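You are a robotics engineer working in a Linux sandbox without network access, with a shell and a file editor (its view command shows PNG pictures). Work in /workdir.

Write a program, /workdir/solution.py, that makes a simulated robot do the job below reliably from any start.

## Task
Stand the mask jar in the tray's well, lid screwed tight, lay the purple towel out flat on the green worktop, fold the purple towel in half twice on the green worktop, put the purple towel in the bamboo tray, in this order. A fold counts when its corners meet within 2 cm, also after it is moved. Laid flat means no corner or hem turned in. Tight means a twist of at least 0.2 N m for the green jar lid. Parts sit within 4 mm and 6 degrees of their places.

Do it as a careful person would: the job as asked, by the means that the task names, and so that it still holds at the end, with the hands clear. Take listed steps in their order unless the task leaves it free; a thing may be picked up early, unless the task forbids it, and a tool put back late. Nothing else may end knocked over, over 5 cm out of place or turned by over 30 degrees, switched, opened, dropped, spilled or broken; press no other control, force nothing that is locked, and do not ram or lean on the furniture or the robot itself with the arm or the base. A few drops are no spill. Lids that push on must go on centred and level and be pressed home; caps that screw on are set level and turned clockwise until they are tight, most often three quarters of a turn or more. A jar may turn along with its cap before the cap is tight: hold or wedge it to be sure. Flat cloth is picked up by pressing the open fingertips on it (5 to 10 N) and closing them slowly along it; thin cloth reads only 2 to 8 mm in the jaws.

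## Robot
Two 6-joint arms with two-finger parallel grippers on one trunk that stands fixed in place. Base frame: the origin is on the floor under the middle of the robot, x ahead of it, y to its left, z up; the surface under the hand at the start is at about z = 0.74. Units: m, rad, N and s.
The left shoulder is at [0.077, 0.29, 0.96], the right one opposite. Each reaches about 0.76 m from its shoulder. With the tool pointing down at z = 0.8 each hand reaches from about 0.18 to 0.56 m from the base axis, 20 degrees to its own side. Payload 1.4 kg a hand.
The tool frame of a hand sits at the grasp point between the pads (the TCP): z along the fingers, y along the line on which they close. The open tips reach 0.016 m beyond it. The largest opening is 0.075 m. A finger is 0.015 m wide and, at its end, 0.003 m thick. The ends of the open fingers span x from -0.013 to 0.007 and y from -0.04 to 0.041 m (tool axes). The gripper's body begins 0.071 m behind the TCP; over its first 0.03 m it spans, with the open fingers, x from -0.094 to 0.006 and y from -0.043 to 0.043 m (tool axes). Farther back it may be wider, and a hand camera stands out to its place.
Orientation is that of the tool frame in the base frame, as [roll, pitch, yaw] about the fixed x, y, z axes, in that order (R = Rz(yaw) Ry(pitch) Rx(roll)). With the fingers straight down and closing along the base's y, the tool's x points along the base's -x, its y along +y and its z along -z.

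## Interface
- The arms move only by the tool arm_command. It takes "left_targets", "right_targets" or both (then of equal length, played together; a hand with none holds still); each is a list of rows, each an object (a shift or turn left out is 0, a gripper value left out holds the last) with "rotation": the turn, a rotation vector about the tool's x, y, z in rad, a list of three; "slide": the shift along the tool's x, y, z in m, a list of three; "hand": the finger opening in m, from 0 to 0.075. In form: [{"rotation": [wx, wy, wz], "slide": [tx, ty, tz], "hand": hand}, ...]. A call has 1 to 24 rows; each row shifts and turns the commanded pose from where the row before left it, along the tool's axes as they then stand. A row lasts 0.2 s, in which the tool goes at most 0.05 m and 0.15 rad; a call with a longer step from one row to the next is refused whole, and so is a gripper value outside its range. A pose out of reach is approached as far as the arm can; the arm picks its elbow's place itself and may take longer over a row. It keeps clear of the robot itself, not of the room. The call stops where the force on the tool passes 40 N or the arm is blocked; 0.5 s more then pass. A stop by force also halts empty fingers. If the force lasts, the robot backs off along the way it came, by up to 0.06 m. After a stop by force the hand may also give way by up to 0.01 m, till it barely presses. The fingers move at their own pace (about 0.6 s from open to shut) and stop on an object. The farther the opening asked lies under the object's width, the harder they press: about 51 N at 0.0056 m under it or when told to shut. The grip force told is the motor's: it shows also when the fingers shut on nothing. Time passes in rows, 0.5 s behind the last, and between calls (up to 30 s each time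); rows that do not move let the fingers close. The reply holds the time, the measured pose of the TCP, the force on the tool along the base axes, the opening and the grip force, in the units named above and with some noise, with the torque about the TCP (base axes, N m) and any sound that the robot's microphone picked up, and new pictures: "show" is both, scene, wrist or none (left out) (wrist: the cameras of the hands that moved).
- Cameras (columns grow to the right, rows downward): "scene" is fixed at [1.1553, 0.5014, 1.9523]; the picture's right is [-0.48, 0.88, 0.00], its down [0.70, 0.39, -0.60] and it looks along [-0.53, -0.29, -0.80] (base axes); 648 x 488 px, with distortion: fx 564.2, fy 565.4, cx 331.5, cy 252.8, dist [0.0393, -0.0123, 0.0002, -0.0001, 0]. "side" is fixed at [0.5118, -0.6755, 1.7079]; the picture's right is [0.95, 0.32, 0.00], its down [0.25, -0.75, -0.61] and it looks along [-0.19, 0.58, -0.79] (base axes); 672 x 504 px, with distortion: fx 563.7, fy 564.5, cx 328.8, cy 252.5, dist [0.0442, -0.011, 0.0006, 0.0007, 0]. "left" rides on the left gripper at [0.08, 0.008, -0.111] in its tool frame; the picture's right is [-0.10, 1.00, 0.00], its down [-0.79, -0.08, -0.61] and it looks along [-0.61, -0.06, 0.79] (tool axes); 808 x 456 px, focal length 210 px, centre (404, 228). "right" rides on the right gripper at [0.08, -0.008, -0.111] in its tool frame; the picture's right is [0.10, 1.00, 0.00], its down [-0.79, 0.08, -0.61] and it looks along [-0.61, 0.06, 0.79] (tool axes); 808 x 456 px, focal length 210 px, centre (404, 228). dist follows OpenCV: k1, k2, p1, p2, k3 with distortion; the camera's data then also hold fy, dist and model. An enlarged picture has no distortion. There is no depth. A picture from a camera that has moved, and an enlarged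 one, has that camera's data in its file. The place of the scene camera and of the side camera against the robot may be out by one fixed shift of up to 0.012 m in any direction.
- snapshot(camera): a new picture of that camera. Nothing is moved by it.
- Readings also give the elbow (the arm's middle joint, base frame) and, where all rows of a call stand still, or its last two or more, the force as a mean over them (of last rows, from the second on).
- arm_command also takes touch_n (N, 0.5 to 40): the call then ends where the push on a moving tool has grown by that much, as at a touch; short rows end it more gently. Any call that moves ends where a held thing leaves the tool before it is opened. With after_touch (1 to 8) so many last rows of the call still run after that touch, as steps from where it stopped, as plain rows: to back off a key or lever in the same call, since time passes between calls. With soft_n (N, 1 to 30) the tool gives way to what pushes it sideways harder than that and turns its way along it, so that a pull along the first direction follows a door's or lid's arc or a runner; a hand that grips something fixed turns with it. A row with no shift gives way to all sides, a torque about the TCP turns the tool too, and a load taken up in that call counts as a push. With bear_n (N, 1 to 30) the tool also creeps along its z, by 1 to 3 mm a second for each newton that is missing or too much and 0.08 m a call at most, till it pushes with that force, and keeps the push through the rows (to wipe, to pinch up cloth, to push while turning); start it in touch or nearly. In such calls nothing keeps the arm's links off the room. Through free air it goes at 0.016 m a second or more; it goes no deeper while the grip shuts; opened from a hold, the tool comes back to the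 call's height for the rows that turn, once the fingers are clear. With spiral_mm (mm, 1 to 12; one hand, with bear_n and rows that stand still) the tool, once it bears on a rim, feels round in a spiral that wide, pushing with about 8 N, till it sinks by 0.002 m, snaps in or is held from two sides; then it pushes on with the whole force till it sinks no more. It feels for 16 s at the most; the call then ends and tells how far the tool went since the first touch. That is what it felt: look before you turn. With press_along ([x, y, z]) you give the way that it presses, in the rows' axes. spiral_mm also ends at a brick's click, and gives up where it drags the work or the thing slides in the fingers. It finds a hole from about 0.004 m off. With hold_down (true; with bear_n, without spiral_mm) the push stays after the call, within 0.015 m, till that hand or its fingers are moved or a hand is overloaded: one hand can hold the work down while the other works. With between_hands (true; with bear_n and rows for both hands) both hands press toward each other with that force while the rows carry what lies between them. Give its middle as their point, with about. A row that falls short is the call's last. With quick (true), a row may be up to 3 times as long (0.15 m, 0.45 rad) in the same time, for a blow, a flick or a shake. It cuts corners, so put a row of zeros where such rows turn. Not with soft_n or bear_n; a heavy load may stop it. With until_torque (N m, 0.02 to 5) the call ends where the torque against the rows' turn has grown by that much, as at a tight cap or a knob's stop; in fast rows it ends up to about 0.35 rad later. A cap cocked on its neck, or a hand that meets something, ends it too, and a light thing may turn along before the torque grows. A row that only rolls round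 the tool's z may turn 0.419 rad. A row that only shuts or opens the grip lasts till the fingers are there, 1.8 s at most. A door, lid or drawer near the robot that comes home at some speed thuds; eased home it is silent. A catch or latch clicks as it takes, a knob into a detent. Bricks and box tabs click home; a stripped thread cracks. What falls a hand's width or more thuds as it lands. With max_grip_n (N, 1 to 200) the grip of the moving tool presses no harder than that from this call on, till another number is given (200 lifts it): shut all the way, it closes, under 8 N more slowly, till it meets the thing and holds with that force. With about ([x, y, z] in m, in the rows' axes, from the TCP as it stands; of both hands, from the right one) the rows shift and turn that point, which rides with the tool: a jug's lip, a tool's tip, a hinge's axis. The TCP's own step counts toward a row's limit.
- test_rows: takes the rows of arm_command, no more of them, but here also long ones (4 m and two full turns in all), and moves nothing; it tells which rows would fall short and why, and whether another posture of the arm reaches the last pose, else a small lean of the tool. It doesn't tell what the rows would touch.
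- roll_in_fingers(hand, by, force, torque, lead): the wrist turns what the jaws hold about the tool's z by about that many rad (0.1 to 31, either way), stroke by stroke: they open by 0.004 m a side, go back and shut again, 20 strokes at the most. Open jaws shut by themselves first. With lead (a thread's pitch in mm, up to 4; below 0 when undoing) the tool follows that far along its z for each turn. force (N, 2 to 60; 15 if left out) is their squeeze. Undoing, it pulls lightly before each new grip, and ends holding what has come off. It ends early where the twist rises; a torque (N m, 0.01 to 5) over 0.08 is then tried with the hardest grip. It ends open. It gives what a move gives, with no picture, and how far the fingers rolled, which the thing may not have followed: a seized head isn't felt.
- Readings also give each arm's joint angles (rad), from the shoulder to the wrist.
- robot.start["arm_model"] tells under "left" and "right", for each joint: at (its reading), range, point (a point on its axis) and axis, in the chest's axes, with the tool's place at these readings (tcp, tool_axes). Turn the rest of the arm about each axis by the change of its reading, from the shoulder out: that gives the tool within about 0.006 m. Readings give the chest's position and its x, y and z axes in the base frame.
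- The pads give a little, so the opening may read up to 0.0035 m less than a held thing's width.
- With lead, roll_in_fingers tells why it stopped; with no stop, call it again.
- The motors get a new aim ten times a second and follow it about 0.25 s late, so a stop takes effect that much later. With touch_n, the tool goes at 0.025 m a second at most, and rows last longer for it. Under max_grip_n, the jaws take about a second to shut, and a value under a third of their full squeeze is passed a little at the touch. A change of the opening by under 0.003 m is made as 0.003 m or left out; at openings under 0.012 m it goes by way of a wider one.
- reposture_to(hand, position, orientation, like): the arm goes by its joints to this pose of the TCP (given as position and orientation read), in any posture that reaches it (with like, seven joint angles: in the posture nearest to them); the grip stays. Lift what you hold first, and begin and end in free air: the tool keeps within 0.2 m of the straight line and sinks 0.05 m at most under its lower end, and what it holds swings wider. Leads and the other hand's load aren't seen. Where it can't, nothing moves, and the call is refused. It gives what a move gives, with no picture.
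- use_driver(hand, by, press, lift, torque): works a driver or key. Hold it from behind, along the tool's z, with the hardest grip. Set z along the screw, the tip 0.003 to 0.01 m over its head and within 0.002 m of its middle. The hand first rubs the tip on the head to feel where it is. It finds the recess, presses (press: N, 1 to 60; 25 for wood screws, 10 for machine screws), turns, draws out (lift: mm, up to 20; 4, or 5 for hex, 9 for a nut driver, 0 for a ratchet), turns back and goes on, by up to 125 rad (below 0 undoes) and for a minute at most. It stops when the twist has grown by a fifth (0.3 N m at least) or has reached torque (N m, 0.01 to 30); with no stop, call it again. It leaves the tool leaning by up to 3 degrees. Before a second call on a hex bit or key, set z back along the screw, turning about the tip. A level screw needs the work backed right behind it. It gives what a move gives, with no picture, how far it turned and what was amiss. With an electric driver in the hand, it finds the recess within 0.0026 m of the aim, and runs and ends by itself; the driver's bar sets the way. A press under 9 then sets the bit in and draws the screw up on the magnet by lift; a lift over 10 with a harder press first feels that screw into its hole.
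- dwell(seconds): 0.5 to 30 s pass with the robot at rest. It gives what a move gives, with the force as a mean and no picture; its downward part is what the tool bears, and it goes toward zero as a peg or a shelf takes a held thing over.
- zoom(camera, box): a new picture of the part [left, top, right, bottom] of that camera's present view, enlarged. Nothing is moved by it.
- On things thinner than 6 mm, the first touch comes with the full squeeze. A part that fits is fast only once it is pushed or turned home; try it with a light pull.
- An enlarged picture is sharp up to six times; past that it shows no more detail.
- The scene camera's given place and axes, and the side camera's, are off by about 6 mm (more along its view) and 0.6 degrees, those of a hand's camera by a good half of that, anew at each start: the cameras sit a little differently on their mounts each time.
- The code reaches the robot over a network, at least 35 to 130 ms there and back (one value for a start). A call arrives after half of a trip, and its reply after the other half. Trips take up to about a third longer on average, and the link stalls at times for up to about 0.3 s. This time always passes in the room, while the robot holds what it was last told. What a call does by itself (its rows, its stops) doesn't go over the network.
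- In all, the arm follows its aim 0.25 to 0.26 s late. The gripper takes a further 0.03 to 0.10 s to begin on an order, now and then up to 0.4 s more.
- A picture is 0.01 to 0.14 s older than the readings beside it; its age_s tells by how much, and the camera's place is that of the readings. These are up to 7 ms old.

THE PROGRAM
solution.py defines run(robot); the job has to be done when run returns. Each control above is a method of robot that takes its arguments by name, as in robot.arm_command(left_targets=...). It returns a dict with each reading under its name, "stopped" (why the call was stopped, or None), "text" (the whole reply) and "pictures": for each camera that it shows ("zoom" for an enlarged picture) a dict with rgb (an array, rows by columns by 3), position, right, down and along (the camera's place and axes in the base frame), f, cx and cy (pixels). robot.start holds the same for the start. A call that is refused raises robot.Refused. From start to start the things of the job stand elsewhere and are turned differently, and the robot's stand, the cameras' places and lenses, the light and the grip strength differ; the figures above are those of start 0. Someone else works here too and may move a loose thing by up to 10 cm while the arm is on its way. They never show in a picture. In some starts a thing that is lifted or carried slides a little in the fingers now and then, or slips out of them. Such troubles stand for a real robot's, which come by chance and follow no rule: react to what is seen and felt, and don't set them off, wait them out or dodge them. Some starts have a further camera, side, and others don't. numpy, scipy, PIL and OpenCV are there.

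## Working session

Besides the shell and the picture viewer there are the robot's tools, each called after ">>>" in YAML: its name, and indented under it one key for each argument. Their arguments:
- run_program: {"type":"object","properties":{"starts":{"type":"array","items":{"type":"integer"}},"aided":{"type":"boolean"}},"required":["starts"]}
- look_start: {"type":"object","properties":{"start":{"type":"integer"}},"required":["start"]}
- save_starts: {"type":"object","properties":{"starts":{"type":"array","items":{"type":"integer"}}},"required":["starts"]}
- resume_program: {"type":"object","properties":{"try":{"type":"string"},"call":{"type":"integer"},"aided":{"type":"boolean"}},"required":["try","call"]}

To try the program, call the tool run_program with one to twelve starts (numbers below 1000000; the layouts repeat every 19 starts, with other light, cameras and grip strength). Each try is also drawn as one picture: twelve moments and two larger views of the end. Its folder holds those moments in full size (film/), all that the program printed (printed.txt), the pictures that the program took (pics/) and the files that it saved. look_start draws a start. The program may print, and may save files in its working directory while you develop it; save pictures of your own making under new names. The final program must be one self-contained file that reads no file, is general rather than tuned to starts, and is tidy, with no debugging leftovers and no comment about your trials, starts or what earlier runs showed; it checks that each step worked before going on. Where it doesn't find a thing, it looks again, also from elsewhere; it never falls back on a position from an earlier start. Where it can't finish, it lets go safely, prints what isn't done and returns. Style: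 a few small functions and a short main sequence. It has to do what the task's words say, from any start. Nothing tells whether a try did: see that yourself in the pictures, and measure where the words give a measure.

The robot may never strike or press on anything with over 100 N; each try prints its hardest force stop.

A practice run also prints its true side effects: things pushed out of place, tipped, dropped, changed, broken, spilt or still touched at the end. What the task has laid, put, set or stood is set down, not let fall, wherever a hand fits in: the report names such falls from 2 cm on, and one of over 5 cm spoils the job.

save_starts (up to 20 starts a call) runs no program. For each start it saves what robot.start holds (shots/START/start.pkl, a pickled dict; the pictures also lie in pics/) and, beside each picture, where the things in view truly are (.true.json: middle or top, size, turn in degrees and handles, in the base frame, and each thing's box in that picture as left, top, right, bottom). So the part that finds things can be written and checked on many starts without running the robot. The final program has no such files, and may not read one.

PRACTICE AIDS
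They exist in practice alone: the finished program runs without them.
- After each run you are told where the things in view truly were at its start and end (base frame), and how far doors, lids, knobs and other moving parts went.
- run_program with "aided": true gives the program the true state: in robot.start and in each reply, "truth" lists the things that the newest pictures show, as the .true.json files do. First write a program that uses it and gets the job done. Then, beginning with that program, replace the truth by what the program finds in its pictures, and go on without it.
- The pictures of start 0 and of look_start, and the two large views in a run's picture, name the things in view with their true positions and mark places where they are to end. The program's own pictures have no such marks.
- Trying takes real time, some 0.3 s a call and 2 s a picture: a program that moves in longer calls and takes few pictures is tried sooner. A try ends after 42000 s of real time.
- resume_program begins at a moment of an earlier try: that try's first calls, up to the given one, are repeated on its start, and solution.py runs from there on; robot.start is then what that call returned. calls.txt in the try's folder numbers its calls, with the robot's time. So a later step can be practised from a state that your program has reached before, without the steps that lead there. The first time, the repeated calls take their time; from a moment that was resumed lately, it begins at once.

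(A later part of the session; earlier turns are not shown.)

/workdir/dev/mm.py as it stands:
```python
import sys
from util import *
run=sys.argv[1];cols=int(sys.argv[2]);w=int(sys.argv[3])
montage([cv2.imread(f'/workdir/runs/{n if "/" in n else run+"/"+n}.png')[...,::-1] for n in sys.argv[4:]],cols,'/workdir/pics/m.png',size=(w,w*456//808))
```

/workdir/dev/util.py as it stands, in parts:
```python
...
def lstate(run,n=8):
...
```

>>> run_program:
  starts: [57,58,59,60,61,62,63,64,66,67,68,69]
  aided: true

```text
start 57: the program ran to its end; ended at 364 s after 213 calls; force stops 0; side effects: none; picture: runs/066_start57/film.png
truly, at the start (base frame, m): mask jar middle [0.412, 0.37, 0.764], turned 0.0 degrees; green jar lid middle [0.506, 0.371, 0.747], turned 146.0 degrees; purple towel middle [0.357, 0.093, 0.764], its own corners [[0.27, 0.072, 0.743], [0.391, -0.031, 0.743], [0.471, 0.134, 0.743], [0.257, 0.111, 0.765]], 26% lying open; green worktop top [0.435, -0.012, 0.74], turned -90.0 degrees; tray top [0.301, -0.348, 0.745], turned -90.0 degrees; bamboo tray middle [0.337, -0.348, 0.753], turned -90.0 degrees; tester wipe middle [0.404, 0.517, 0.804], its own corners [[0.373, 0.55, 0.803], [0.375, 0.49, 0.803], [0.435, 0.484, 0.803], [0.433, 0.544, 0.803]], 100% lying open; compact lid middle [0.305, 0.57, 0.814], turned to -0.0 degrees (shut 0.0, open 115.0); blush compact middle [0.305, 0.57, 0.805], turned -90.0 degrees
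truly, at the end (base frame, m): mask jar middle [0.469, -0.348, 0.769], turned -125.0 degrees; green jar lid middle [0.469, -0.348, 0.791], turned 179.0 degrees; purple towel middle [0.293, -0.336, 0.759], its own corners [[0.179, -0.282, 0.761], [0.195, -0.277, 0.773], [0.19, -0.272, 0.748], [0.184, -0.284, 0.754]], 25% lying open; green worktop top [0.435, -0.012, 0.74], turned -90.0 degrees; tray top [0.3, -0.348, 0.745], turned -90.0 degrees; compact lid middle [0.305, 0.57, 0.814], turned to -0.0 degrees (shut 0.0, open 115.0); blush compact middle [0.305, 0.57, 0.805], turned -90.0 degrees; tester wipe middle [0.404, 0.517, 0.804], its own corners [[0.373, 0.55, 0.803], [0.375, 0.49, 0.803], [0.435, 0.484, 0.803], [0.433, 0.544, 0.803]], 100% lying open; bamboo tray middle [0.337, -0.348, 0.753], turned -90.0 degrees; stray mascara middle [0.395, 0.63, 0.86], turned 0.0 degrees; pink scent flask middle [0.275, -0.633, 0.774], turned -85.0 degrees; tester brush middle [0.338, 0.687, 0.808], turned 86.0 degrees; atomiser pump middle [0.425, -0.653, 0.782], turned -90.0 degrees; purple scent flask middle [0.291, -0.703, 0.774], turned -87.0 degrees; glass cloth middle [0.538, 0.588, 0.803], its own corners [[0.459, 0.66, 0.804], [0.467, 0.512, 0.803], [0.614, 0.517, 0.803], [0.606, 0.665, 0.803]], 100% lying open; tester brush middle [0.338, 0.727, 0.808], turned 86.0 degrees
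truly, parts that move: compact lid turns from 0 (shut) to 115 (open) degrees: -0 at the start, -0 to -0 on the way, -0 at the end

start 58: the program ran to its end; ended at 441 s after 227 calls; force stops 0; side effects: none; picture: runs/066_start58/film.png
truly, at the start (base frame, m): mask jar middle [0.62, 0.358, 0.764], turned 161.0 degrees; green jar lid middle [0.433, 0.34, 0.747], turned 95.0 degrees; purple towel middle [0.547, 0.082, 0.763], its own corners [[0.455, 0.028, 0.743], [0.62, -0.02, 0.743], [0.675, 0.13, 0.743], [0.455, 0.035, 0.776]], 27% lying open; green worktop top [0.585, 0.038, 0.74], turned -90.0 degrees; tray top [0.451, -0.298, 0.745], turned -90.0 degrees; compact lid middle [0.455, 0.62, 0.814], turned to -0.0 degrees (shut 0.0, open 115.0); blush compact middle [0.455, 0.62, 0.805], turned -90.0 degrees; tester wipe middle [0.554, 0.567, 0.804], its own corners [[0.523, 0.6, 0.803], [0.525, 0.54, 0.803], [0.585, 0.534, 0.803], [0.583, 0.594, 0.803]], 100% lying open; stray mascara middle [0.545, 0.68, 0.86], turned 0.0 degrees; bamboo tray middle [0.487, -0.298, 0.753], turned -90.0 degrees; tester brush middle [0.488, 0.737, 0.808], turned 86.0 degrees; tester brush middle [0.488, 0.777, 0.808], turned 86.0 degrees
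truly, at the end (base frame, m): mask jar middle [0.624, -0.298, 0.769], turned -2.0 degrees; green jar lid middle [0.624, -0.298, 0.791], turned 109.0 degrees; purple towel middle [0.452, 0.124, 0.743], its own corners [[0.337, -0.112, 0.749], [0.601, -0.061, 0.744], [0.565, 0.364, 0.743], [0.305, 0.301, 0.743]], 92% lying open; green worktop top [0.585, 0.038, 0.74], turned -90.0 degrees; tray top [0.453, -0.298, 0.745], turned -90.0 degrees; tester wipe middle [0.554, 0.567, 0.804], its own corners [[0.523, 0.6, 0.803], [0.525, 0.54, 0.803], [0.585, 0.534, 0.803], [0.583, 0.594, 0.803]], 100% lying open; bamboo tray middle [0.49, -0.298, 0.753], turned -90.0 degrees; blush compact middle [0.455, 0.62, 0.805], turned -90.0 degrees; compact lid middle [0.455, 0.62, 0.814], turned to -0.0 degrees (shut 0.0, open 115.0); stray mascara middle [0.545, 0.68, 0.86], turned 0.0 degrees; glass cloth middle [0.688, 0.638, 0.803], its own corners [[0.609, 0.71, 0.804], [0.617, 0.562, 0.803], [0.764, 0.567, 0.803], [0.756, 0.715, 0.803]], 100% lying open; tester brush middle [0.488, 0.737, 0.808], turned 86.0 degrees; tester brush middle [0.488, 0.777, 0.808], turned 86.0 degrees
truly, parts that move: compact lid turns from 0 (shut) to 115 (open) degrees: -0 at the start, -0 to -0 on the way, -0 at the end
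it did not work in all tries

start 59: the program ran to its end; ended at 444 s after 227 calls; force stops 0; side effects: none; picture: runs/066_start59/film.png
truly, at the start (base frame, m): mask jar middle [0.554, 0.383, 0.764], turned -53.0 degrees; green jar lid middle [0.461, 0.219, 0.747], turned -75.0 degrees; purple towel middle [0.354, 0.099, 0.764], its own corners [[0.278, 0.022, 0.743], [0.45, 0.011, 0.743], [0.445, 0.189, 0.754], [0.276, 0.038, 0.772]], 27% lying open; green worktop top [0.435, -0.012, 0.74], turned -90.0 degrees; tray top [0.301, -0.348, 0.745], turned -90.0 degrees; compact lid middle [0.305, 0.57, 0.814], turned to -0.0 degrees (shut 0.0, open 115.0); blush compact middle [0.305, 0.57, 0.805], turned -90.0 degrees; tester wipe middle [0.404, 0.517, 0.804], its own corners [[0.373, 0.55, 0.803], [0.375, 0.49, 0.803], [0.435, 0.484, 0.803], [0.433, 0.544, 0.803]], 100% lying open; stray mascara middle [0.395, 0.63, 0.86], turned 0.0 degrees; tester brush middle [0.338, 0.687, 0.808], turned 86.0 degrees; bamboo tray middle [0.337, -0.348, 0.753], turned -90.0 degrees; tester brush middle [0.338, 0.727, 0.808], turned 86.0 degrees; glass cloth middle [0.538, 0.588, 0.803], its own corners [[0.459, 0.66, 0.804], [0.467, 0.512, 0.803], [0.614, 0.517, 0.803], [0.606, 0.665, 0.803]], 100% lying open
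truly, at the end (base frame, m): mask jar middle [0.469, -0.348, 0.769], turned 118.0 degrees; green jar lid middle [0.469, -0.348, 0.791], turned -107.0 degrees; purple towel middle [0.428, 0.178, 0.743], its own corners [[0.328, -0.066, 0.746], [0.594, 0.005, 0.743], [0.53, 0.422, 0.743], [0.272, 0.351, 0.743]], 94% lying open; green worktop top [0.435, -0.012, 0.74], turned -90.0 degrees; tray top [0.3, -0.348, 0.745], turned -90.0 degrees; tester wipe middle [0.404, 0.517, 0.804], its own corners [[0.373, 0.55, 0.803], [0.375, 0.49, 0.803], [0.435, 0.484, 0.803], [0.433, 0.544, 0.803]], 100% lying open; glass cloth middle [0.538, 0.588, 0.803], its own corners [[0.459, 0.66, 0.804], [0.467, 0.512, 0.803], [0.614, 0.517, 0.803], [0.606, 0.665, 0.803]], 100% lying open; blush compact middle [0.305, 0.57, 0.805], turned -90.0 degrees; compact lid middle [0.305, 0.57, 0.814], turned to -0.0 degrees (shut 0.0, open 115.0); stray mascara middle [0.395, 0.63, 0.86], turned 0.0 degrees; bamboo tray middle [0.337, -0.348, 0.753], turned -90.0 degrees; tester brush middle [0.338, 0.687, 0.808], turned 86.0 degrees; tester brush middle [0.338, 0.727, 0.808], turned 86.0 degrees; finished work tray middle [0.865, 0.28, 0.942], turned 90.0 degrees
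truly, parts that move: compact lid turns from 0 (shut) to 115 (open) degrees: -0 at the start, -0 to -0 on the way, -0 at the end
it did not work in all tries

start 60: the program ran to its end; ended at 445 s after 237 calls; force stops 0; side effects: fa towel is still touched; picture: runs/066_start60/film.png
truly, at the start (base frame, m): mask jar middle [0.559, 0.282, 0.764], turned 117.0 degrees; green jar lid middle [0.297, 0.427, 0.747], turned 39.0 degrees; purple towel middle [0.525, 0.118, 0.764], its own corners [[0.438, 0.046, 0.743], [0.606, 0.015, 0.743], [0.593, 0.191, 0.762], [0.436, 0.079, 0.773]], 26% lying open; green worktop top [0.535, 0.038, 0.74], turned -90.0 degrees; tray top [0.401, -0.298, 0.745], turned -90.0 degrees; compact lid middle [0.405, 0.62, 0.814], turned to -0.0 degrees (shut 0.0, open 115.0); blush compact middle [0.405, 0.62, 0.805], turned -90.0 degrees; tester wipe middle [0.504, 0.567, 0.804], its own corners [[0.473, 0.6, 0.803], [0.475, 0.54, 0.803], [0.535, 0.534, 0.803], [0.533, 0.594, 0.803]], 100% lying open; stray mascara middle [0.495, 0.68, 0.86], turned 0.0 degrees; tester brush middle [0.438, 0.737, 0.808], turned 86.0 degrees; tester brush middle [0.438, 0.777, 0.808], turned 86.0 degrees; bamboo tray middle [0.437, -0.298, 0.753], turned -90.0 degrees
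truly, at the end (base frame, m): mask jar middle [0.567, -0.307, 0.769], turned -10.0 degrees; green jar lid middle [0.567, -0.307, 0.791], turned 39.0 degrees; purple towel middle [0.482, 0.052, 0.746], its own corners [[0.518, -0.156, 0.749], [0.365, -0.155, 0.743], [0.375, 0.278, 0.744], [0.5, 0.242, 0.778]], 75% lying open; green worktop top [0.535, 0.038, 0.74], turned -90.0 degrees; tray top [0.398, -0.306, 0.745], turned -91.0 degrees; bamboo tray middle [0.434, -0.306, 0.753], turned -91.0 degrees
truly, parts that move: compact lid turns from 0 (shut) to 115 (open) degrees: -0 at the start, -0 to -0 on the way, -0 at the end
Trying again: the right hand can't reach the towel there
Trying again: a hand was stopped on its way
Trying again: a hand was stopped on its way
Trying again: a hand was stopped on its way
it did not work in all tries

start 61: the program ran to its end; ended at 387 s after 228 calls; force stops 0; side effects: none; picture: runs/066_start61/film.png
truly, at the start (base frame, m): mask jar middle [0.332, 0.252, 0.764], turned -62.0 degrees; green jar lid middle [0.66, 0.279, 0.747], turned 65.0 degrees; purple towel middle [0.562, 0.068, 0.763], its own corners [[0.467, 0.021, 0.743], [0.619, -0.05, 0.743], [0.712, 0.092, 0.749], [0.469, 0.046, 0.769]], 28% lying open; green worktop top [0.535, -0.012, 0.74], turned -90.0 degrees; tray top [0.401, -0.348, 0.745], turned -90.0 degrees; compact lid middle [0.405, 0.57, 0.814], turned to -0.0 degrees (shut 0.0, open 115.0); blush compact middle [0.405, 0.57, 0.805], turned -90.0 degrees; tester wipe middle [0.504, 0.517, 0.804], its own corners [[0.473, 0.55, 0.803], [0.475, 0.49, 0.803], [0.535, 0.484, 0.803], [0.533, 0.544, 0.803]], 100% lying open; stray mascara middle [0.495,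 0.63, 0.86], turned 0.0 degrees; tester brush middle [0.438, 0.687, 0.808], turned 86.0 degrees; tester brush middle [0.438, 0.727, 0.808], turned 86.0 degrees; bamboo tray middle [0.437, -0.348, 0.753], turned -90.0 degrees
truly, at the end (base frame, m): mask jar middle [0.571, -0.347, 0.769], turned 161.0 degrees; green jar lid middle [0.571, -0.347, 0.791], turned 57.0 degrees; purple towel middle [0.442, 0.002, 0.748], its own corners [[0.295, -0.177, 0.75], [0.558, -0.202, 0.75], [0.531, 0.223, 0.755], [0.43, -0.006, 0.751]], 70% lying open; green worktop top [0.535, -0.012, 0.74], turned -90.0 degrees; tray top [0.401, -0.347, 0.745], turned -90.0 degrees; compact lid middle [0.405, 0.57, 0.814], turned to -0.0 degrees (shut 0.0, open 115.0); blush compact middle [0.405, 0.57, 0.805], turned -90.0 degrees; bamboo tray middle [0.437, -0.347, 0.753], turned -90.0 degrees; tester wipe middle [0.504, 0.517, 0.804], its own corners [[0.473, 0.55, 0.803], [0.475, 0.49, 0.803], [0.535, 0.484, 0.803], [0.533, 0.544, 0.803]], 100% lying open; pink scent flask middle [0.375, -0.633, 0.774], turned -85.0 degrees; stray mascara middle [0.495, 0.63, 0.86], turned 0.0 degrees; tester brush middle [0.438, 0.687, 0.808], turned 86.0 degrees; purple scent flask middle [0.391, -0.703, 0.774], turned -87.0 degrees; atomiser pump middle [0.525, -0.653, 0.782], turned -90.0 degrees; tester brush middle [0.438, 0.727, 0.808], turned 86.0 degrees; atomiser pump middle [0.525, -0.703, 0.782], turned -90.0 degrees
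truly, parts that move: compact lid turns from 0 (shut) to 115 (open) degrees: -0 at the start, -0 to -0 on the way, -0 at the end
Trying again: the lid isn't where it was seen
Trying again: a hand was stopped on its way
Trying again: a corner of the towel can't be seen
Trying again: a corner of the towel can't be seen
Trying again: a corner of the towel can't be seen
Trying again: a corner of the towel can't be seen
Trying again: a corner of the towel can't be seen
Trying again: a corner of the towel can't be seen
it did not work in all tries

start 62: the program ran to its end; ended at 93 s after 59 calls; force stops 1, the hardest at 48 N; side effects: fa lid is still touched; picture: runs/066_start62/film.png
truly, at the start (base frame, m): mask jar middle [0.366, 0.229, 0.764], turned 138.0 degrees; green jar lid middle [0.389, 0.393, 0.747], turned 128.0 degrees; purple towel middle [0.415, 0.008, 0.766], its own corners [[0.326, -0.039, 0.743], [0.478, -0.104, 0.743], [0.521, 0.068, 0.743], [0.326, -0.022, 0.785]], 24% lying open; green worktop top [0.435, -0.012, 0.74], turned -90.0 degrees; tray top [0.301, -0.348, 0.745], turned -90.0 degrees; bamboo tray middle [0.337, -0.348, 0.753], turned -90.0 degrees; tester wipe middle [0.404, 0.517, 0.804], its own corners [[0.373, 0.55, 0.803], [0.375, 0.49, 0.803], [0.435, 0.484, 0.803], [0.433, 0.544, 0.803]], 100% lying open; compact lid middle [0.305, 0.57, 0.814], turned to -0.0 degrees (shut 0.0, open 115.0); blush compact middle [0.305, 0.57, 0.805], turned -90.0 degrees
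truly, at the end (base frame, m): mask jar middle [0.386, 0.388, 0.764], turned 55.0 degrees; green jar lid middle [0.387, 0.389, 0.789], turned 128.0 degrees; purple towel middle [0.415, 0.008, 0.766], its own corners [[0.326, -0.039, 0.743], [0.478, -0.104, 0.743], [0.521, 0.068, 0.743], [0.326, -0.022, 0.785]], 24% lying open; green worktop top [0.435, -0.012, 0.74], turned -90.0 degrees; tray top [0.301, -0.348, 0.745], turned -90.0 degrees; tester wipe middle [0.404, 0.517, 0.804], its own corners [[0.373, 0.55, 0.803], [0.375, 0.49, 0.803], [0.435, 0.484, 0.803], [0.433, 0.544, 0.803]], 100% lying open; blush compact middle [0.305, 0.57, 0.805], turned -90.0 degrees; compact lid middle [0.305, 0.57, 0.814], turned to -0.0 degrees (shut 0.0, open 115.0); stray mascara middle [0.395, 0.63, 0.86], turned 0.0 degrees; glass cloth middle [0.538, 0.588, 0.803], its own corners [[0.459, 0.66, 0.804], [0.467, 0.512, 0.803], [0.614, 0.517, 0.803], [0.606, 0.665, 0.803]], 100% lying open; bamboo tray middle [0.337, -0.348, 0.753], turned -90.0 degrees; tester brush middle [0.338, 0.687, 0.808], turned 86.0 degrees; pink scent flask middle [0.275, -0.633, 0.774], turned -85.0 degrees; tester brush middle [0.338, 0.727, 0.808], turned 86.0 degrees; atomiser pump middle [0.425, -0.653, 0.782], turned -90.0 degrees; purple scent flask middle [0.291, -0.703, 0.774], turned -87.0 degrees
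truly, parts that move: compact lid turns from 0 (shut) to 115 (open) degrees: -0 at the start, -0 to -0 on the way, -0 at the end
Trying again: the lid did not go home
the left hand met something

start 63: the program ran to its end; ended at 456 s after 229 calls; force stops 0; side effects: none; picture: runs/066_start63/film.png
truly, at the start (base frame, m): mask jar middle [0.444, 0.321, 0.764], turned 47.0 degrees; green jar lid middle [0.365, 0.188, 0.747], turned 69.0 degrees; purple towel middle [0.416, 0.055, 0.765], its own corners [[0.322, 0.017, 0.743], [0.462, -0.07, 0.743], [0.534, 0.103, 0.743], [0.313, 0.085, 0.762]], 26% lying open; green worktop top [0.435, -0.012, 0.74], turned -90.0 degrees; tray top [0.301, -0.348, 0.745], turned -90.0 degrees; bamboo tray middle [0.337, -0.348, 0.753], turned -90.0 degrees; tester wipe middle [0.404, 0.517, 0.804], its own corners [[0.373, 0.55, 0.803], [0.375, 0.49, 0.803], [0.435, 0.484, 0.803], [0.433, 0.544, 0.803]], 100% lying open
truly, at the end (base frame, m): mask jar middle [0.469, -0.348, 0.769], turned -107.0 degrees; green jar lid middle [0.469, -0.348, 0.791], turned 100.0 degrees; purple towel middle [0.476, 0.03, 0.745], its own corners [[0.523, -0.177, 0.749], [0.391, -0.192, 0.743], [0.406, 0.234, 0.743], [0.502, 0.244, 0.751]], 70% lying open; green worktop top [0.435, -0.012, 0.74], turned -90.0 degrees; tray top [0.301, -0.348, 0.745], turned -90.0 degrees; bamboo tray middle [0.337, -0.348, 0.753], turned -90.0 degrees; tester wipe middle [0.404, 0.517, 0.804], its own corners [[0.373, 0.55, 0.803], [0.375, 0.49, 0.803], [0.435, 0.484, 0.803], [0.433, 0.544, 0.803]], 100% lying open; blush compact middle [0.305, 0.57, 0.805], turned -90.0 degrees; compact lid middle [0.305, 0.57,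 0.814], turned to -0.0 degrees (shut 0.0, open 115.0); polish shaker cord middle [0.834, -0.032, 0.952]; brush pot middle [0.87, -0.2, 0.965], turned 0.0 degrees; polish shaker plug middle [0.792, -0.04, 1.04], turned 90.0 degrees; gel brush middle [0.854, -0.2, 1.001], turned -64.0 degrees; stray mascara middle [0.395, 0.63, 0.86], turned 0.0 degrees; gel nail lamp plug middle [0.792, -0.34, 1.04], turned 90.0 degrees; glass cloth middle [0.538, 0.588, 0.803], its own corners [[0.459, 0.66, 0.804], [0.467, 0.512, 0.803], [0.614, 0.517, 0.803], [0.606, 0.665, 0.803]], 100% lying open
truly, parts that move: compact lid turns from 0 (shut) to 115 (open) degrees: -0 at the start, -0 to -0 on the way, -0 at the end
Trying again: the right hand can't reach the towel there
Trying again: the right hand can't reach the towel there
it did not work in all tries

start 64: the program ran to its end; ended at 555 s after 291 calls; force stops 0; side effects: none; picture: runs/066_start64/film.png
truly, at the start (base frame, m): mask jar middle [0.315, 0.23, 0.764], turned 95.0 degrees; green jar lid middle [0.519, 0.296, 0.747], turned -33.0 degrees; purple towel middle [0.552, 0.049, 0.764], its own corners [[0.462, 0.003, 0.743], [0.617, -0.064, 0.743], [0.69, 0.079, 0.754], [0.458, 0.025, 0.762]], 26% lying open; green worktop top [0.535, -0.012, 0.74], turned -90.0 degrees; tray top [0.401, -0.348, 0.745], turned -90.0 degrees; compact lid middle [0.405, 0.57, 0.814], turned to -0.0 degrees (shut 0.0, open 115.0); blush compact middle [0.405, 0.57, 0.805], turned -90.0 degrees; tester wipe middle [0.504, 0.517, 0.804], its own corners [[0.473, 0.55, 0.803], [0.475, 0.49, 0.803], [0.535, 0.484, 0.803], [0.533, 0.544, 0.803]], 100% lying open; stray mascara middle [0.495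, 0.63, 0.86], turned 0.0 degrees; tester brush middle [0.438, 0.687, 0.808], turned 86.0 degrees; bamboo tray middle [0.437, -0.348, 0.753], turned -90.0 degrees; tester brush middle [0.438, 0.727, 0.808], turned 86.0 degrees; glass cloth middle [0.638, 0.588, 0.803], its own corners [[0.559, 0.66, 0.804], [0.567, 0.512, 0.803], [0.714, 0.517, 0.803], [0.706, 0.665, 0.803]], 100% lying open
truly, at the end (base frame, m): mask jar middle [0.57, -0.348, 0.769], turned -36.0 degrees; green jar lid middle [0.57, -0.348, 0.791], turned -65.0 degrees; purple towel middle [0.39, -0.335, 0.759], its own corners [[0.277, -0.286, 0.761], [0.294, -0.279, 0.776], [0.293, -0.26, 0.768], [0.288, -0.275, 0.756]], 27% lying open; green worktop top [0.535, -0.012, 0.74], turned -90.0 degrees; tray top [0.401, -0.348, 0.745], turned -90.0 degrees; compact lid middle [0.405, 0.57, 0.814], turned to -0.0 degrees (shut 0.0, open 115.0); blush compact middle [0.405, 0.57, 0.805], turned -90.0 degrees; bamboo tray middle [0.437, -0.348, 0.753], turned -90.0 degrees; tester wipe middle [0.504, 0.517, 0.804], its own corners [[0.473, 0.55, 0.803], [0.475, 0.49, 0.803], [0.535, 0.484, 0.803], [0.533, 0.544, 0.803]], 100% lying open; pink scent flask middle [0.375, -0.633, 0.774], turned -85.0 degrees; stray mascara middle [0.495, 0.63, 0.86], turned 0.0 degrees; tester brush middle [0.438, 0.687, 0.808], turned 86.0 degrees; purple scent flask middle [0.391, -0.703, 0.774], turned -87.0 degrees; atomiser pump middle [0.525, -0.653, 0.782], turned -90.0 degrees; tester brush middle [0.438, 0.727, 0.808], turned 86.0 degrees; atomiser pump middle [0.525, -0.703, 0.782], turned -90.0 degrees
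truly, parts that move: compact lid turns from 0 (shut) to 115 (open) degrees: -0 at the start, -0 to -0 on the way, -0 at the end

start 66: the program ran to its end; ended at 546 s after 267 calls; force stops 0; side effects: fa towel is still touched; picture: runs/066_start66/film.png
truly, at the start (base frame, m): mask jar middle [0.371, 0.307, 0.764], turned 146.0 degrees; green jar lid middle [0.294, 0.088, 0.747], turned -149.0 degrees; purple towel middle [0.428, 0.023, 0.763], its own corners [[0.337, -0.041, 0.743], [0.503, -0.078, 0.743], [0.504, 0.11, 0.756], [0.35, -0.041, 0.781]], 26% lying open; green worktop top [0.485, -0.062, 0.74], turned -90.0 degrees; tray top [0.351, -0.397, 0.745], turned -90.0 degrees; bamboo tray middle [0.387, -0.397, 0.753], turned -90.0 degrees
truly, at the end (base frame, m): mask jar middle [0.519, -0.398, 0.769], turned 43.0 degrees; green jar lid middle [0.519, -0.398, 0.79], turned -111.0 degrees; purple towel middle [0.426, 0.016, 0.745], its own corners [[0.355, -0.206, 0.743], [0.562, -0.193, 0.745], [0.553, 0.247, 0.741], [0.327, 0.225, 0.743]], 87% lying open; green worktop top [0.485, -0.062, 0.74], turned -90.0 degrees; tray top [0.35, -0.398, 0.745], turned -90.0 degrees; bamboo tray middle [0.387, -0.398, 0.753], turned -90.0 degrees; tester wipe middle [0.454, 0.467, 0.804], its own corners [[0.423, 0.5, 0.803], [0.425, 0.44, 0.803], [0.485, 0.434, 0.803], [0.483, 0.494, 0.803]], 100% lying open; glass cloth middle [0.588, 0.538, 0.803], its own corners [[0.509, 0.61, 0.804], [0.517, 0.462, 0.803], [0.664, 0.467, 0.803], [0.656, 0.615, 0.803]], 100% lying open; blush compact middle [0.355, 0.52, 0.805], turned -90.0 degrees; compact lid middle [0.355, 0.52, 0.814], turned to -0.0 degrees (shut 0.0, open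 115.0); stray mascara middle [0.445, 0.58, 0.86], turned 0.0 degrees; polish shaker plug middle [0.842, -0.09, 1.04], turned 90.0 degrees; gel brush middle [0.904, -0.25, 1.001], turned -64.0 degrees; tester brush middle [0.388, 0.637, 0.808], turned 86.0 degrees
truly, parts that move: compact lid turns from 0 (shut) to 115 (open) degrees: -0 at the start, -0 to -0 on the way, -0 at the end
it did not work in all tries

start 67: the program ran to its end; ended at 162 s after 87 calls; force stops 0; side effects: none; picture: runs/066_start67/film.png
truly, at the start (base frame, m): mask jar middle [0.444, 0.243, 0.764], turned 123.0 degrees; green jar lid middle [0.353, 0.292, 0.747], turned 148.0 degrees; purple towel middle [0.441, 0.039, 0.766], its own corners [[0.352, 0.016, 0.743], [0.477, -0.083, 0.743], [0.558, 0.067, 0.755], [0.346, 0.032, 0.777]], 25% lying open; green worktop top [0.535, -0.012, 0.74], turned -90.0 degrees; tray top [0.401, -0.348, 0.745], turned -90.0 degrees; compact lid middle [0.405, 0.57, 0.814], turned to -0.0 degrees (shut 0.0, open 115.0); blush compact middle [0.405, 0.57, 0.805], turned -90.0 degrees; tester wipe middle [0.504, 0.517, 0.804], its own corners [[0.473, 0.55, 0.803], [0.475, 0.49, 0.803], [0.535, 0.484, 0.803], [0.533, 0.544, 0.803]], 100% lying open; stray mascara middle [0.495, 0.63, 0.86], turned 0.0 degrees; tester brush middle [0.438, 0.687, 0.808], turned 86.0 degrees; bamboo tray middle [0.437, -0.348, 0.753], turned -90.0 degrees; tester brush middle [0.438, 0.727, 0.808], turned 86.0 degrees; glass cloth middle [0.638, 0.588, 0.803], its own corners [[0.559, 0.66, 0.804], [0.567, 0.512, 0.803], [0.714, 0.517, 0.803], [0.706, 0.665, 0.803]], 100% lying open
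truly, at the end (base frame, m): mask jar middle [0.488, 0.302, 0.767], turned 146.0 degrees; green jar lid middle [0.5, 0.32, 0.767], turned -37.0 degrees; purple towel middle [0.441, 0.039, 0.766], its own corners [[0.352, 0.016, 0.743], [0.477, -0.083, 0.743], [0.558, 0.067, 0.755], [0.346, 0.032, 0.777]], 25% lying open; green worktop top [0.535, -0.012, 0.74], turned -90.0 degrees; tray top [0.401, -0.348, 0.745], turned -90.0 degrees; compact lid middle [0.405, 0.57, 0.814], turned to -0.0 degrees (shut 0.0, open 115.0); blush compact middle [0.405, 0.57, 0.805], turned -90.0 degrees; bamboo tray middle [0.437, -0.348, 0.753], turned -90.0 degrees; tester wipe middle [0.504, 0.517, 0.804], its own corners [[0.473, 0.55, 0.803], [0.475, 0.49, 0.803], [0.535, 0.484, 0.803], [0.533, 0.544, 0.803]], 100% lying open; pink scent flask middle [0.375, -0.633, 0.774], turned -85.0 degrees; stray mascara middle [0.495, 0.63, 0.86], turned 0.0 degrees; tester brush middle [0.438, 0.687, 0.808], turned 86.0 degrees; purple scent flask middle [0.391, -0.703, 0.774], turned -87.0 degrees; atomiser pump middle [0.525, -0.653, 0.782], turned -90.0 degrees; tester brush middle [0.438, 0.727, 0.808], turned 86.0 degrees; atomiser pump middle [0.525, -0.703, 0.782], turned -90.0 degrees
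truly, parts that move: compact lid turns from 0 (shut) to 115 (open) degrees: -0 at the start, -0 to -0 on the way, -0 at the end
Trying again: a hand was stopped on its way
Trying again: the lid was not found
Trying again: the lid was not found
Trying again: the lid was not found
Trying again: the lid was not found
Trying again: the lid was not found
Trying again: the lid was not found
Trying again: the lid was not found
it did not work in all tries

start 68: the program ran to its end; ended at 519 s after 262 calls; force stops 0; side effects: none; picture: runs/066_start68/film.png
truly, at the start (base frame, m): mask jar middle [0.498, 0.17, 0.764], turned 72.0 degrees; green jar lid middle [0.252, 0.165, 0.747], turned -137.0 degrees; purple towel middle [0.394, 0.081, 0.764], its own corners [[0.312, 0.024, 0.743], [0.472, -0.017, 0.743], [0.531, 0.095, 0.743], [0.301, 0.04, 0.759]], 26% lying open; green worktop top [0.435, -0.062, 0.74], turned -90.0 degrees; tray top [0.301, -0.397, 0.745], turned -90.0 degrees; compact lid middle [0.305, 0.52, 0.814], turned to -0.0 degrees (shut 0.0, open 115.0); blush compact middle [0.305, 0.52, 0.805], turned -90.0 degrees; tester wipe middle [0.404, 0.467, 0.804], its own corners [[0.373, 0.5, 0.803], [0.375, 0.44, 0.803], [0.435, 0.434, 0.803], [0.433, 0.494, 0.803]], 100% lying open; stray mascara middle [0.395, 0.58, 0.86], turned 0.0 degrees; tester brush middle [0.338, 0.637, 0.808], turned 86.0 degrees; tester brush middle [0.338, 0.677, 0.808], turned 86.0 degrees; bamboo tray middle [0.337, -0.397, 0.753], turned -90.0 degrees; glass cloth middle [0.538, 0.538, 0.803], its own corners [[0.459, 0.61, 0.804], [0.467, 0.462, 0.803], [0.614, 0.467, 0.803], [0.606, 0.615, 0.803]], 100% lying open
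truly, at the end (base frame, m): mask jar middle [0.47, -0.398, 0.769], turned -40.0 degrees; green jar lid middle [0.47, -0.398, 0.79], turned -92.0 degrees; purple towel middle [0.481, 0.013, 0.745], its own corners [[0.507, -0.196, 0.749], [0.364, -0.204, 0.745], [0.36, 0.229, 0.744], [0.503, 0.192, 0.754]], 77% lying open; green worktop top [0.435, -0.062, 0.74], turned -90.0 degrees; tray top [0.301, -0.398, 0.745], turned -90.0 degrees; compact lid middle [0.305, 0.52, 0.814], turned to -0.0 degrees (shut 0.0, open 115.0); blush compact middle [0.305, 0.52, 0.805], turned -90.0 degrees; tester wipe middle [0.404, 0.467, 0.804], its own corners [[0.373, 0.5, 0.803], [0.375, 0.44, 0.803], [0.435, 0.434, 0.803], [0.433, 0.494, 0.803]], 100% lying open; stray mascara middle [0.395, 0.58, 0.86], turned 0.0 degrees; bamboo tray middle [0.337, -0.398, 0.753], turned -90.0 degrees; tester brush middle [0.338, 0.637, 0.808], turned 86.0 degrees; tester brush middle [0.338, 0.677, 0.808], turned 86.0 degrees; glass cloth middle [0.538, 0.538, 0.803], its own corners [[0.459, 0.61, 0.804], [0.467, 0.462, 0.803], [0.614, 0.467, 0.803], [0.606, 0.615, 0.803]], 100% lying open; pink scent flask middle [0.275, -0.683, 0.774], turned -85.0 degrees; atomiser pump middle [0.425, -0.703, 0.782], turned -90.0 degrees; purple scent flask middle [0.291, -0.753, 0.774], turned -87.0 degrees
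truly, parts that move: compact lid turns from 0 (shut) to 115 (open) degrees: -0 at the start, -0 to -0 on the way, -0 at the end
Trying again: the right hand can't reach the towel there
it did not work in all tries

start 69: the program ran to its end; ended at 74 s after 91 calls; force stops 0; side effects: fa lid is still touched; picture: runs/066_start69/film.png
truly, at the start (base frame, m): mask jar middle [0.484, 0.354, 0.764], turned 58.0 degrees; green jar lid middle [0.19, 0.397, 0.747], turned -4.0 degrees; purple towel middle [0.372, 0.141, 0.764], its own corners [[0.296, 0.06, 0.743], [0.467, 0.053, 0.743], [0.499, 0.21, 0.747], [0.288, 0.091, 0.762]], 26% lying open; green worktop top [0.435, 0.038, 0.74], turned -90.0 degrees; tray top [0.301, -0.298, 0.745], turned -90.0 degrees; bamboo tray middle [0.337, -0.298, 0.753], turned -90.0 degrees
truly, at the end (base frame, m): mask jar middle [0.456, 0.364, 0.764], turned 59.0 degrees; green jar lid middle [0.189, 0.395, 0.771], turned -4.0 degrees; purple towel middle [0.372, 0.141, 0.764], its own corners [[0.296, 0.06, 0.743], [0.467, 0.053, 0.743], [0.499, 0.21, 0.747], [0.288, 0.091, 0.762]], 26% lying open; green worktop top [0.435, 0.038, 0.74], turned -90.0 degrees; tray top [0.301, -0.298, 0.745], turned -90.0 degrees; blush compact middle [0.305, 0.62, 0.805], turned -90.0 degrees; compact lid middle [0.305, 0.62, 0.814], turned to -0.0 degrees (shut 0.0, open 115.0); bamboo tray middle [0.337, -0.298, 0.753], turned -90.0 degrees; tester wipe middle [0.404, 0.567, 0.804], its own corners [[0.373, 0.6, 0.803], [0.375, 0.54, 0.803], [0.435, 0.534, 0.803], [0.433, 0.594, 0.803]], 100% lying open; pink scent flask middle [0.275, -0.583, 0.774], turned -85.0 degrees; atomiser pump middle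 [0.425, -0.603, 0.782], turned -90.0 degrees; purple scent flask middle [0.291, -0.653, 0.774], turned -87.0 degrees; atomiser pump middle [0.425, -0.653, 0.782], turned -90.0 degrees; pump holder middle [0.425, -0.653, 0.769], turned -90.0 degrees; stray mascara middle [0.395, 0.68, 0.86], turned 0.0 degrees; atomiser pump middle [0.425, -0.703, 0.782], turned -90.0 degrees
truly, parts that move: compact lid turns from 0 (shut) to 115 (open) degrees: -0 at the start, -0 to -0 on the way, -0 at the end
Trying again: no way was found to set the lid down
no way was found to set the lid down
```

```bash
cd /workdir/dev
for s in 62 67 69; do echo "== $s"; cut -c1-260 ../runs/066_start$s/dev.txt | head -42; done
```

```text
== 62
12 step [404. 394.]
12 pick the lid 0 -0.03318
15 measure [m1] the lid [402.5 391.2   0. ] 0.14 0.97
18 at l [399 391 24] [-0.01 -0.0 -0.03] Fz 3.7 gap 74.8 [400.5 391.3  19. ]
22 hold [m2] the lid [396.6 389.9  29.8] 0.36 -0.009312 [-3.5  0.  24.2]
25 hold [m3] the lid [386.6 283.   66.2] 0.36 -0.009312 [-0.2 -0.  15.4]
25 measure [m4] the jar [375.5 232.5   0. ] 0.25 0.90
30 seat the jar 0.007107 [ 1.6 -2.6]
34 seat the jar 0.007511 [ 1.4 -3. ]
38 seat the jar 0.007035 [2.7 2.2]
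42 seat the jar 0.007117 [1.4 0.8]
46 seat the jar 0.007285 [2.6 2.6]
50 seat the jar 0.007256 [1.8 2.5]
54 seat the jar 0.007012 [2.4 0.8]
54 FAILED the lid did not go home
57 hold [m5] the lid [404.  391.8  50.5] 0.47 0.01569 [ 0.2 -0.  15.1]
  ! 59 arm_command ['stopped in row 2 (left hand): the force on the tool passed its limit at 48 N (the readings are from after the stop); the commanded pose is now the measured one']
FAILED the left hand met something
wall 147.6646134853363 92.8
== 67
12 step [359. 295.]
12 pick the lid 0 -0.01672
15 measure [m1] the lid [360.2 292.8   0. ] 0.34 0.95
18 at l [358 292 19] [-0.01 0.0 -0.02] Fz 0.9 gap 74.9 [358.3 292.8  19. ]
22 hold [m2] the lid [358.4 292.4  20.8] 0.37 -0.005489 [-2.2  0.  19.3]
25 hold [m3] the lid [456.  297.3  67.2] 0.35 -0.005489 [-1.5 -0.  19.3]
25 measure [m4] the jar [450.8 245.2   0. ] 0.34 0.82
30 seat the jar -0.0004118 [ 1.6 -1. ]
33 turned 3.00 l [452 244 59] [0.01 0.01 -1.48] Fz 14.8 gap 54.1
40 measure [m5] the closed jar [451.2 244.6   0. ] 0.23 0.96
43 at l [452 242 52] [0.0 -0.0 1.51] Fz 0.7 gap 74.9 [451.1 242.6  53. ]
47 turned 6.00 l [451 245 48] [0.0 0.01 -1.48] Fz 16.3 gap 54.1
53 step [470. 316.]
53 pick the closed jar 0 -0.15
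56 measure [m6] the closed jar [451.5 243.    0. ] 0.29 0.94
59 at l [450 244 53] [-0.0 0.0 -0.16] Fz 0.3 gap 74.9 [449.5 243.3  53. ]
63 hold [m7] the closed jar [448.2 243.4  18.3] 0.36 -0.003257 [-1.8 -0.  52.8]
  ! 64 arm_command ['stopped in row 5 (left hand): the held thing left the tool; the commanded pose is now the measured one']
64 FAILED a hand was stopped on its way
69 FAILED the lid was not found
72 FAILED the lid was not found
75 FAILED the lid was not found
78 FAILED the lid was not found
81 FAILED the lid was not found
84 FAILED the lid was not found
87 FAILED the lid was not found
FAILED it did not work in all tries
wall 221.74947834014893 161.8
== 69
12 step [185. 373.]
12 pick the jar 0 0.13
15 measure [m1] the jar [476. 348.   0.] 0.40 0.92
18 at l [475 348 34] [0.0 -0.0 0.13] Fz 0.2 gap 75.0 [474.  347.7  32. ]
22 hold [m2] the jar [471.4 347.3  16.3] 0.21 0.003048 [-0.9 -0.  34.3]
25 hold [m3] the jar [451.8 359.2  19.5] 0.20 0.003048 [-2.1  0.  34.5]
27 down -0.001427
33 step [185. 373.]
81 pick the lid -0.36 0.38
84 measure [m4] the lid [180.2 391.3   0. ] 0.22 0.96
87 at l [181 393 19] [-0.33 -0.13 0.38] Fz 0.6 gap 75.0 [181.8 391.9  19.1]
91 hold [m5] the lid [183.1 391.7  21. ] 0.31 -0.36 [-5.3 -0.  18.6]
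91 FAILED no way was found to set the lid down
FAILED no way was found to set the lid down
wall 112.44505858421326 74.3
```

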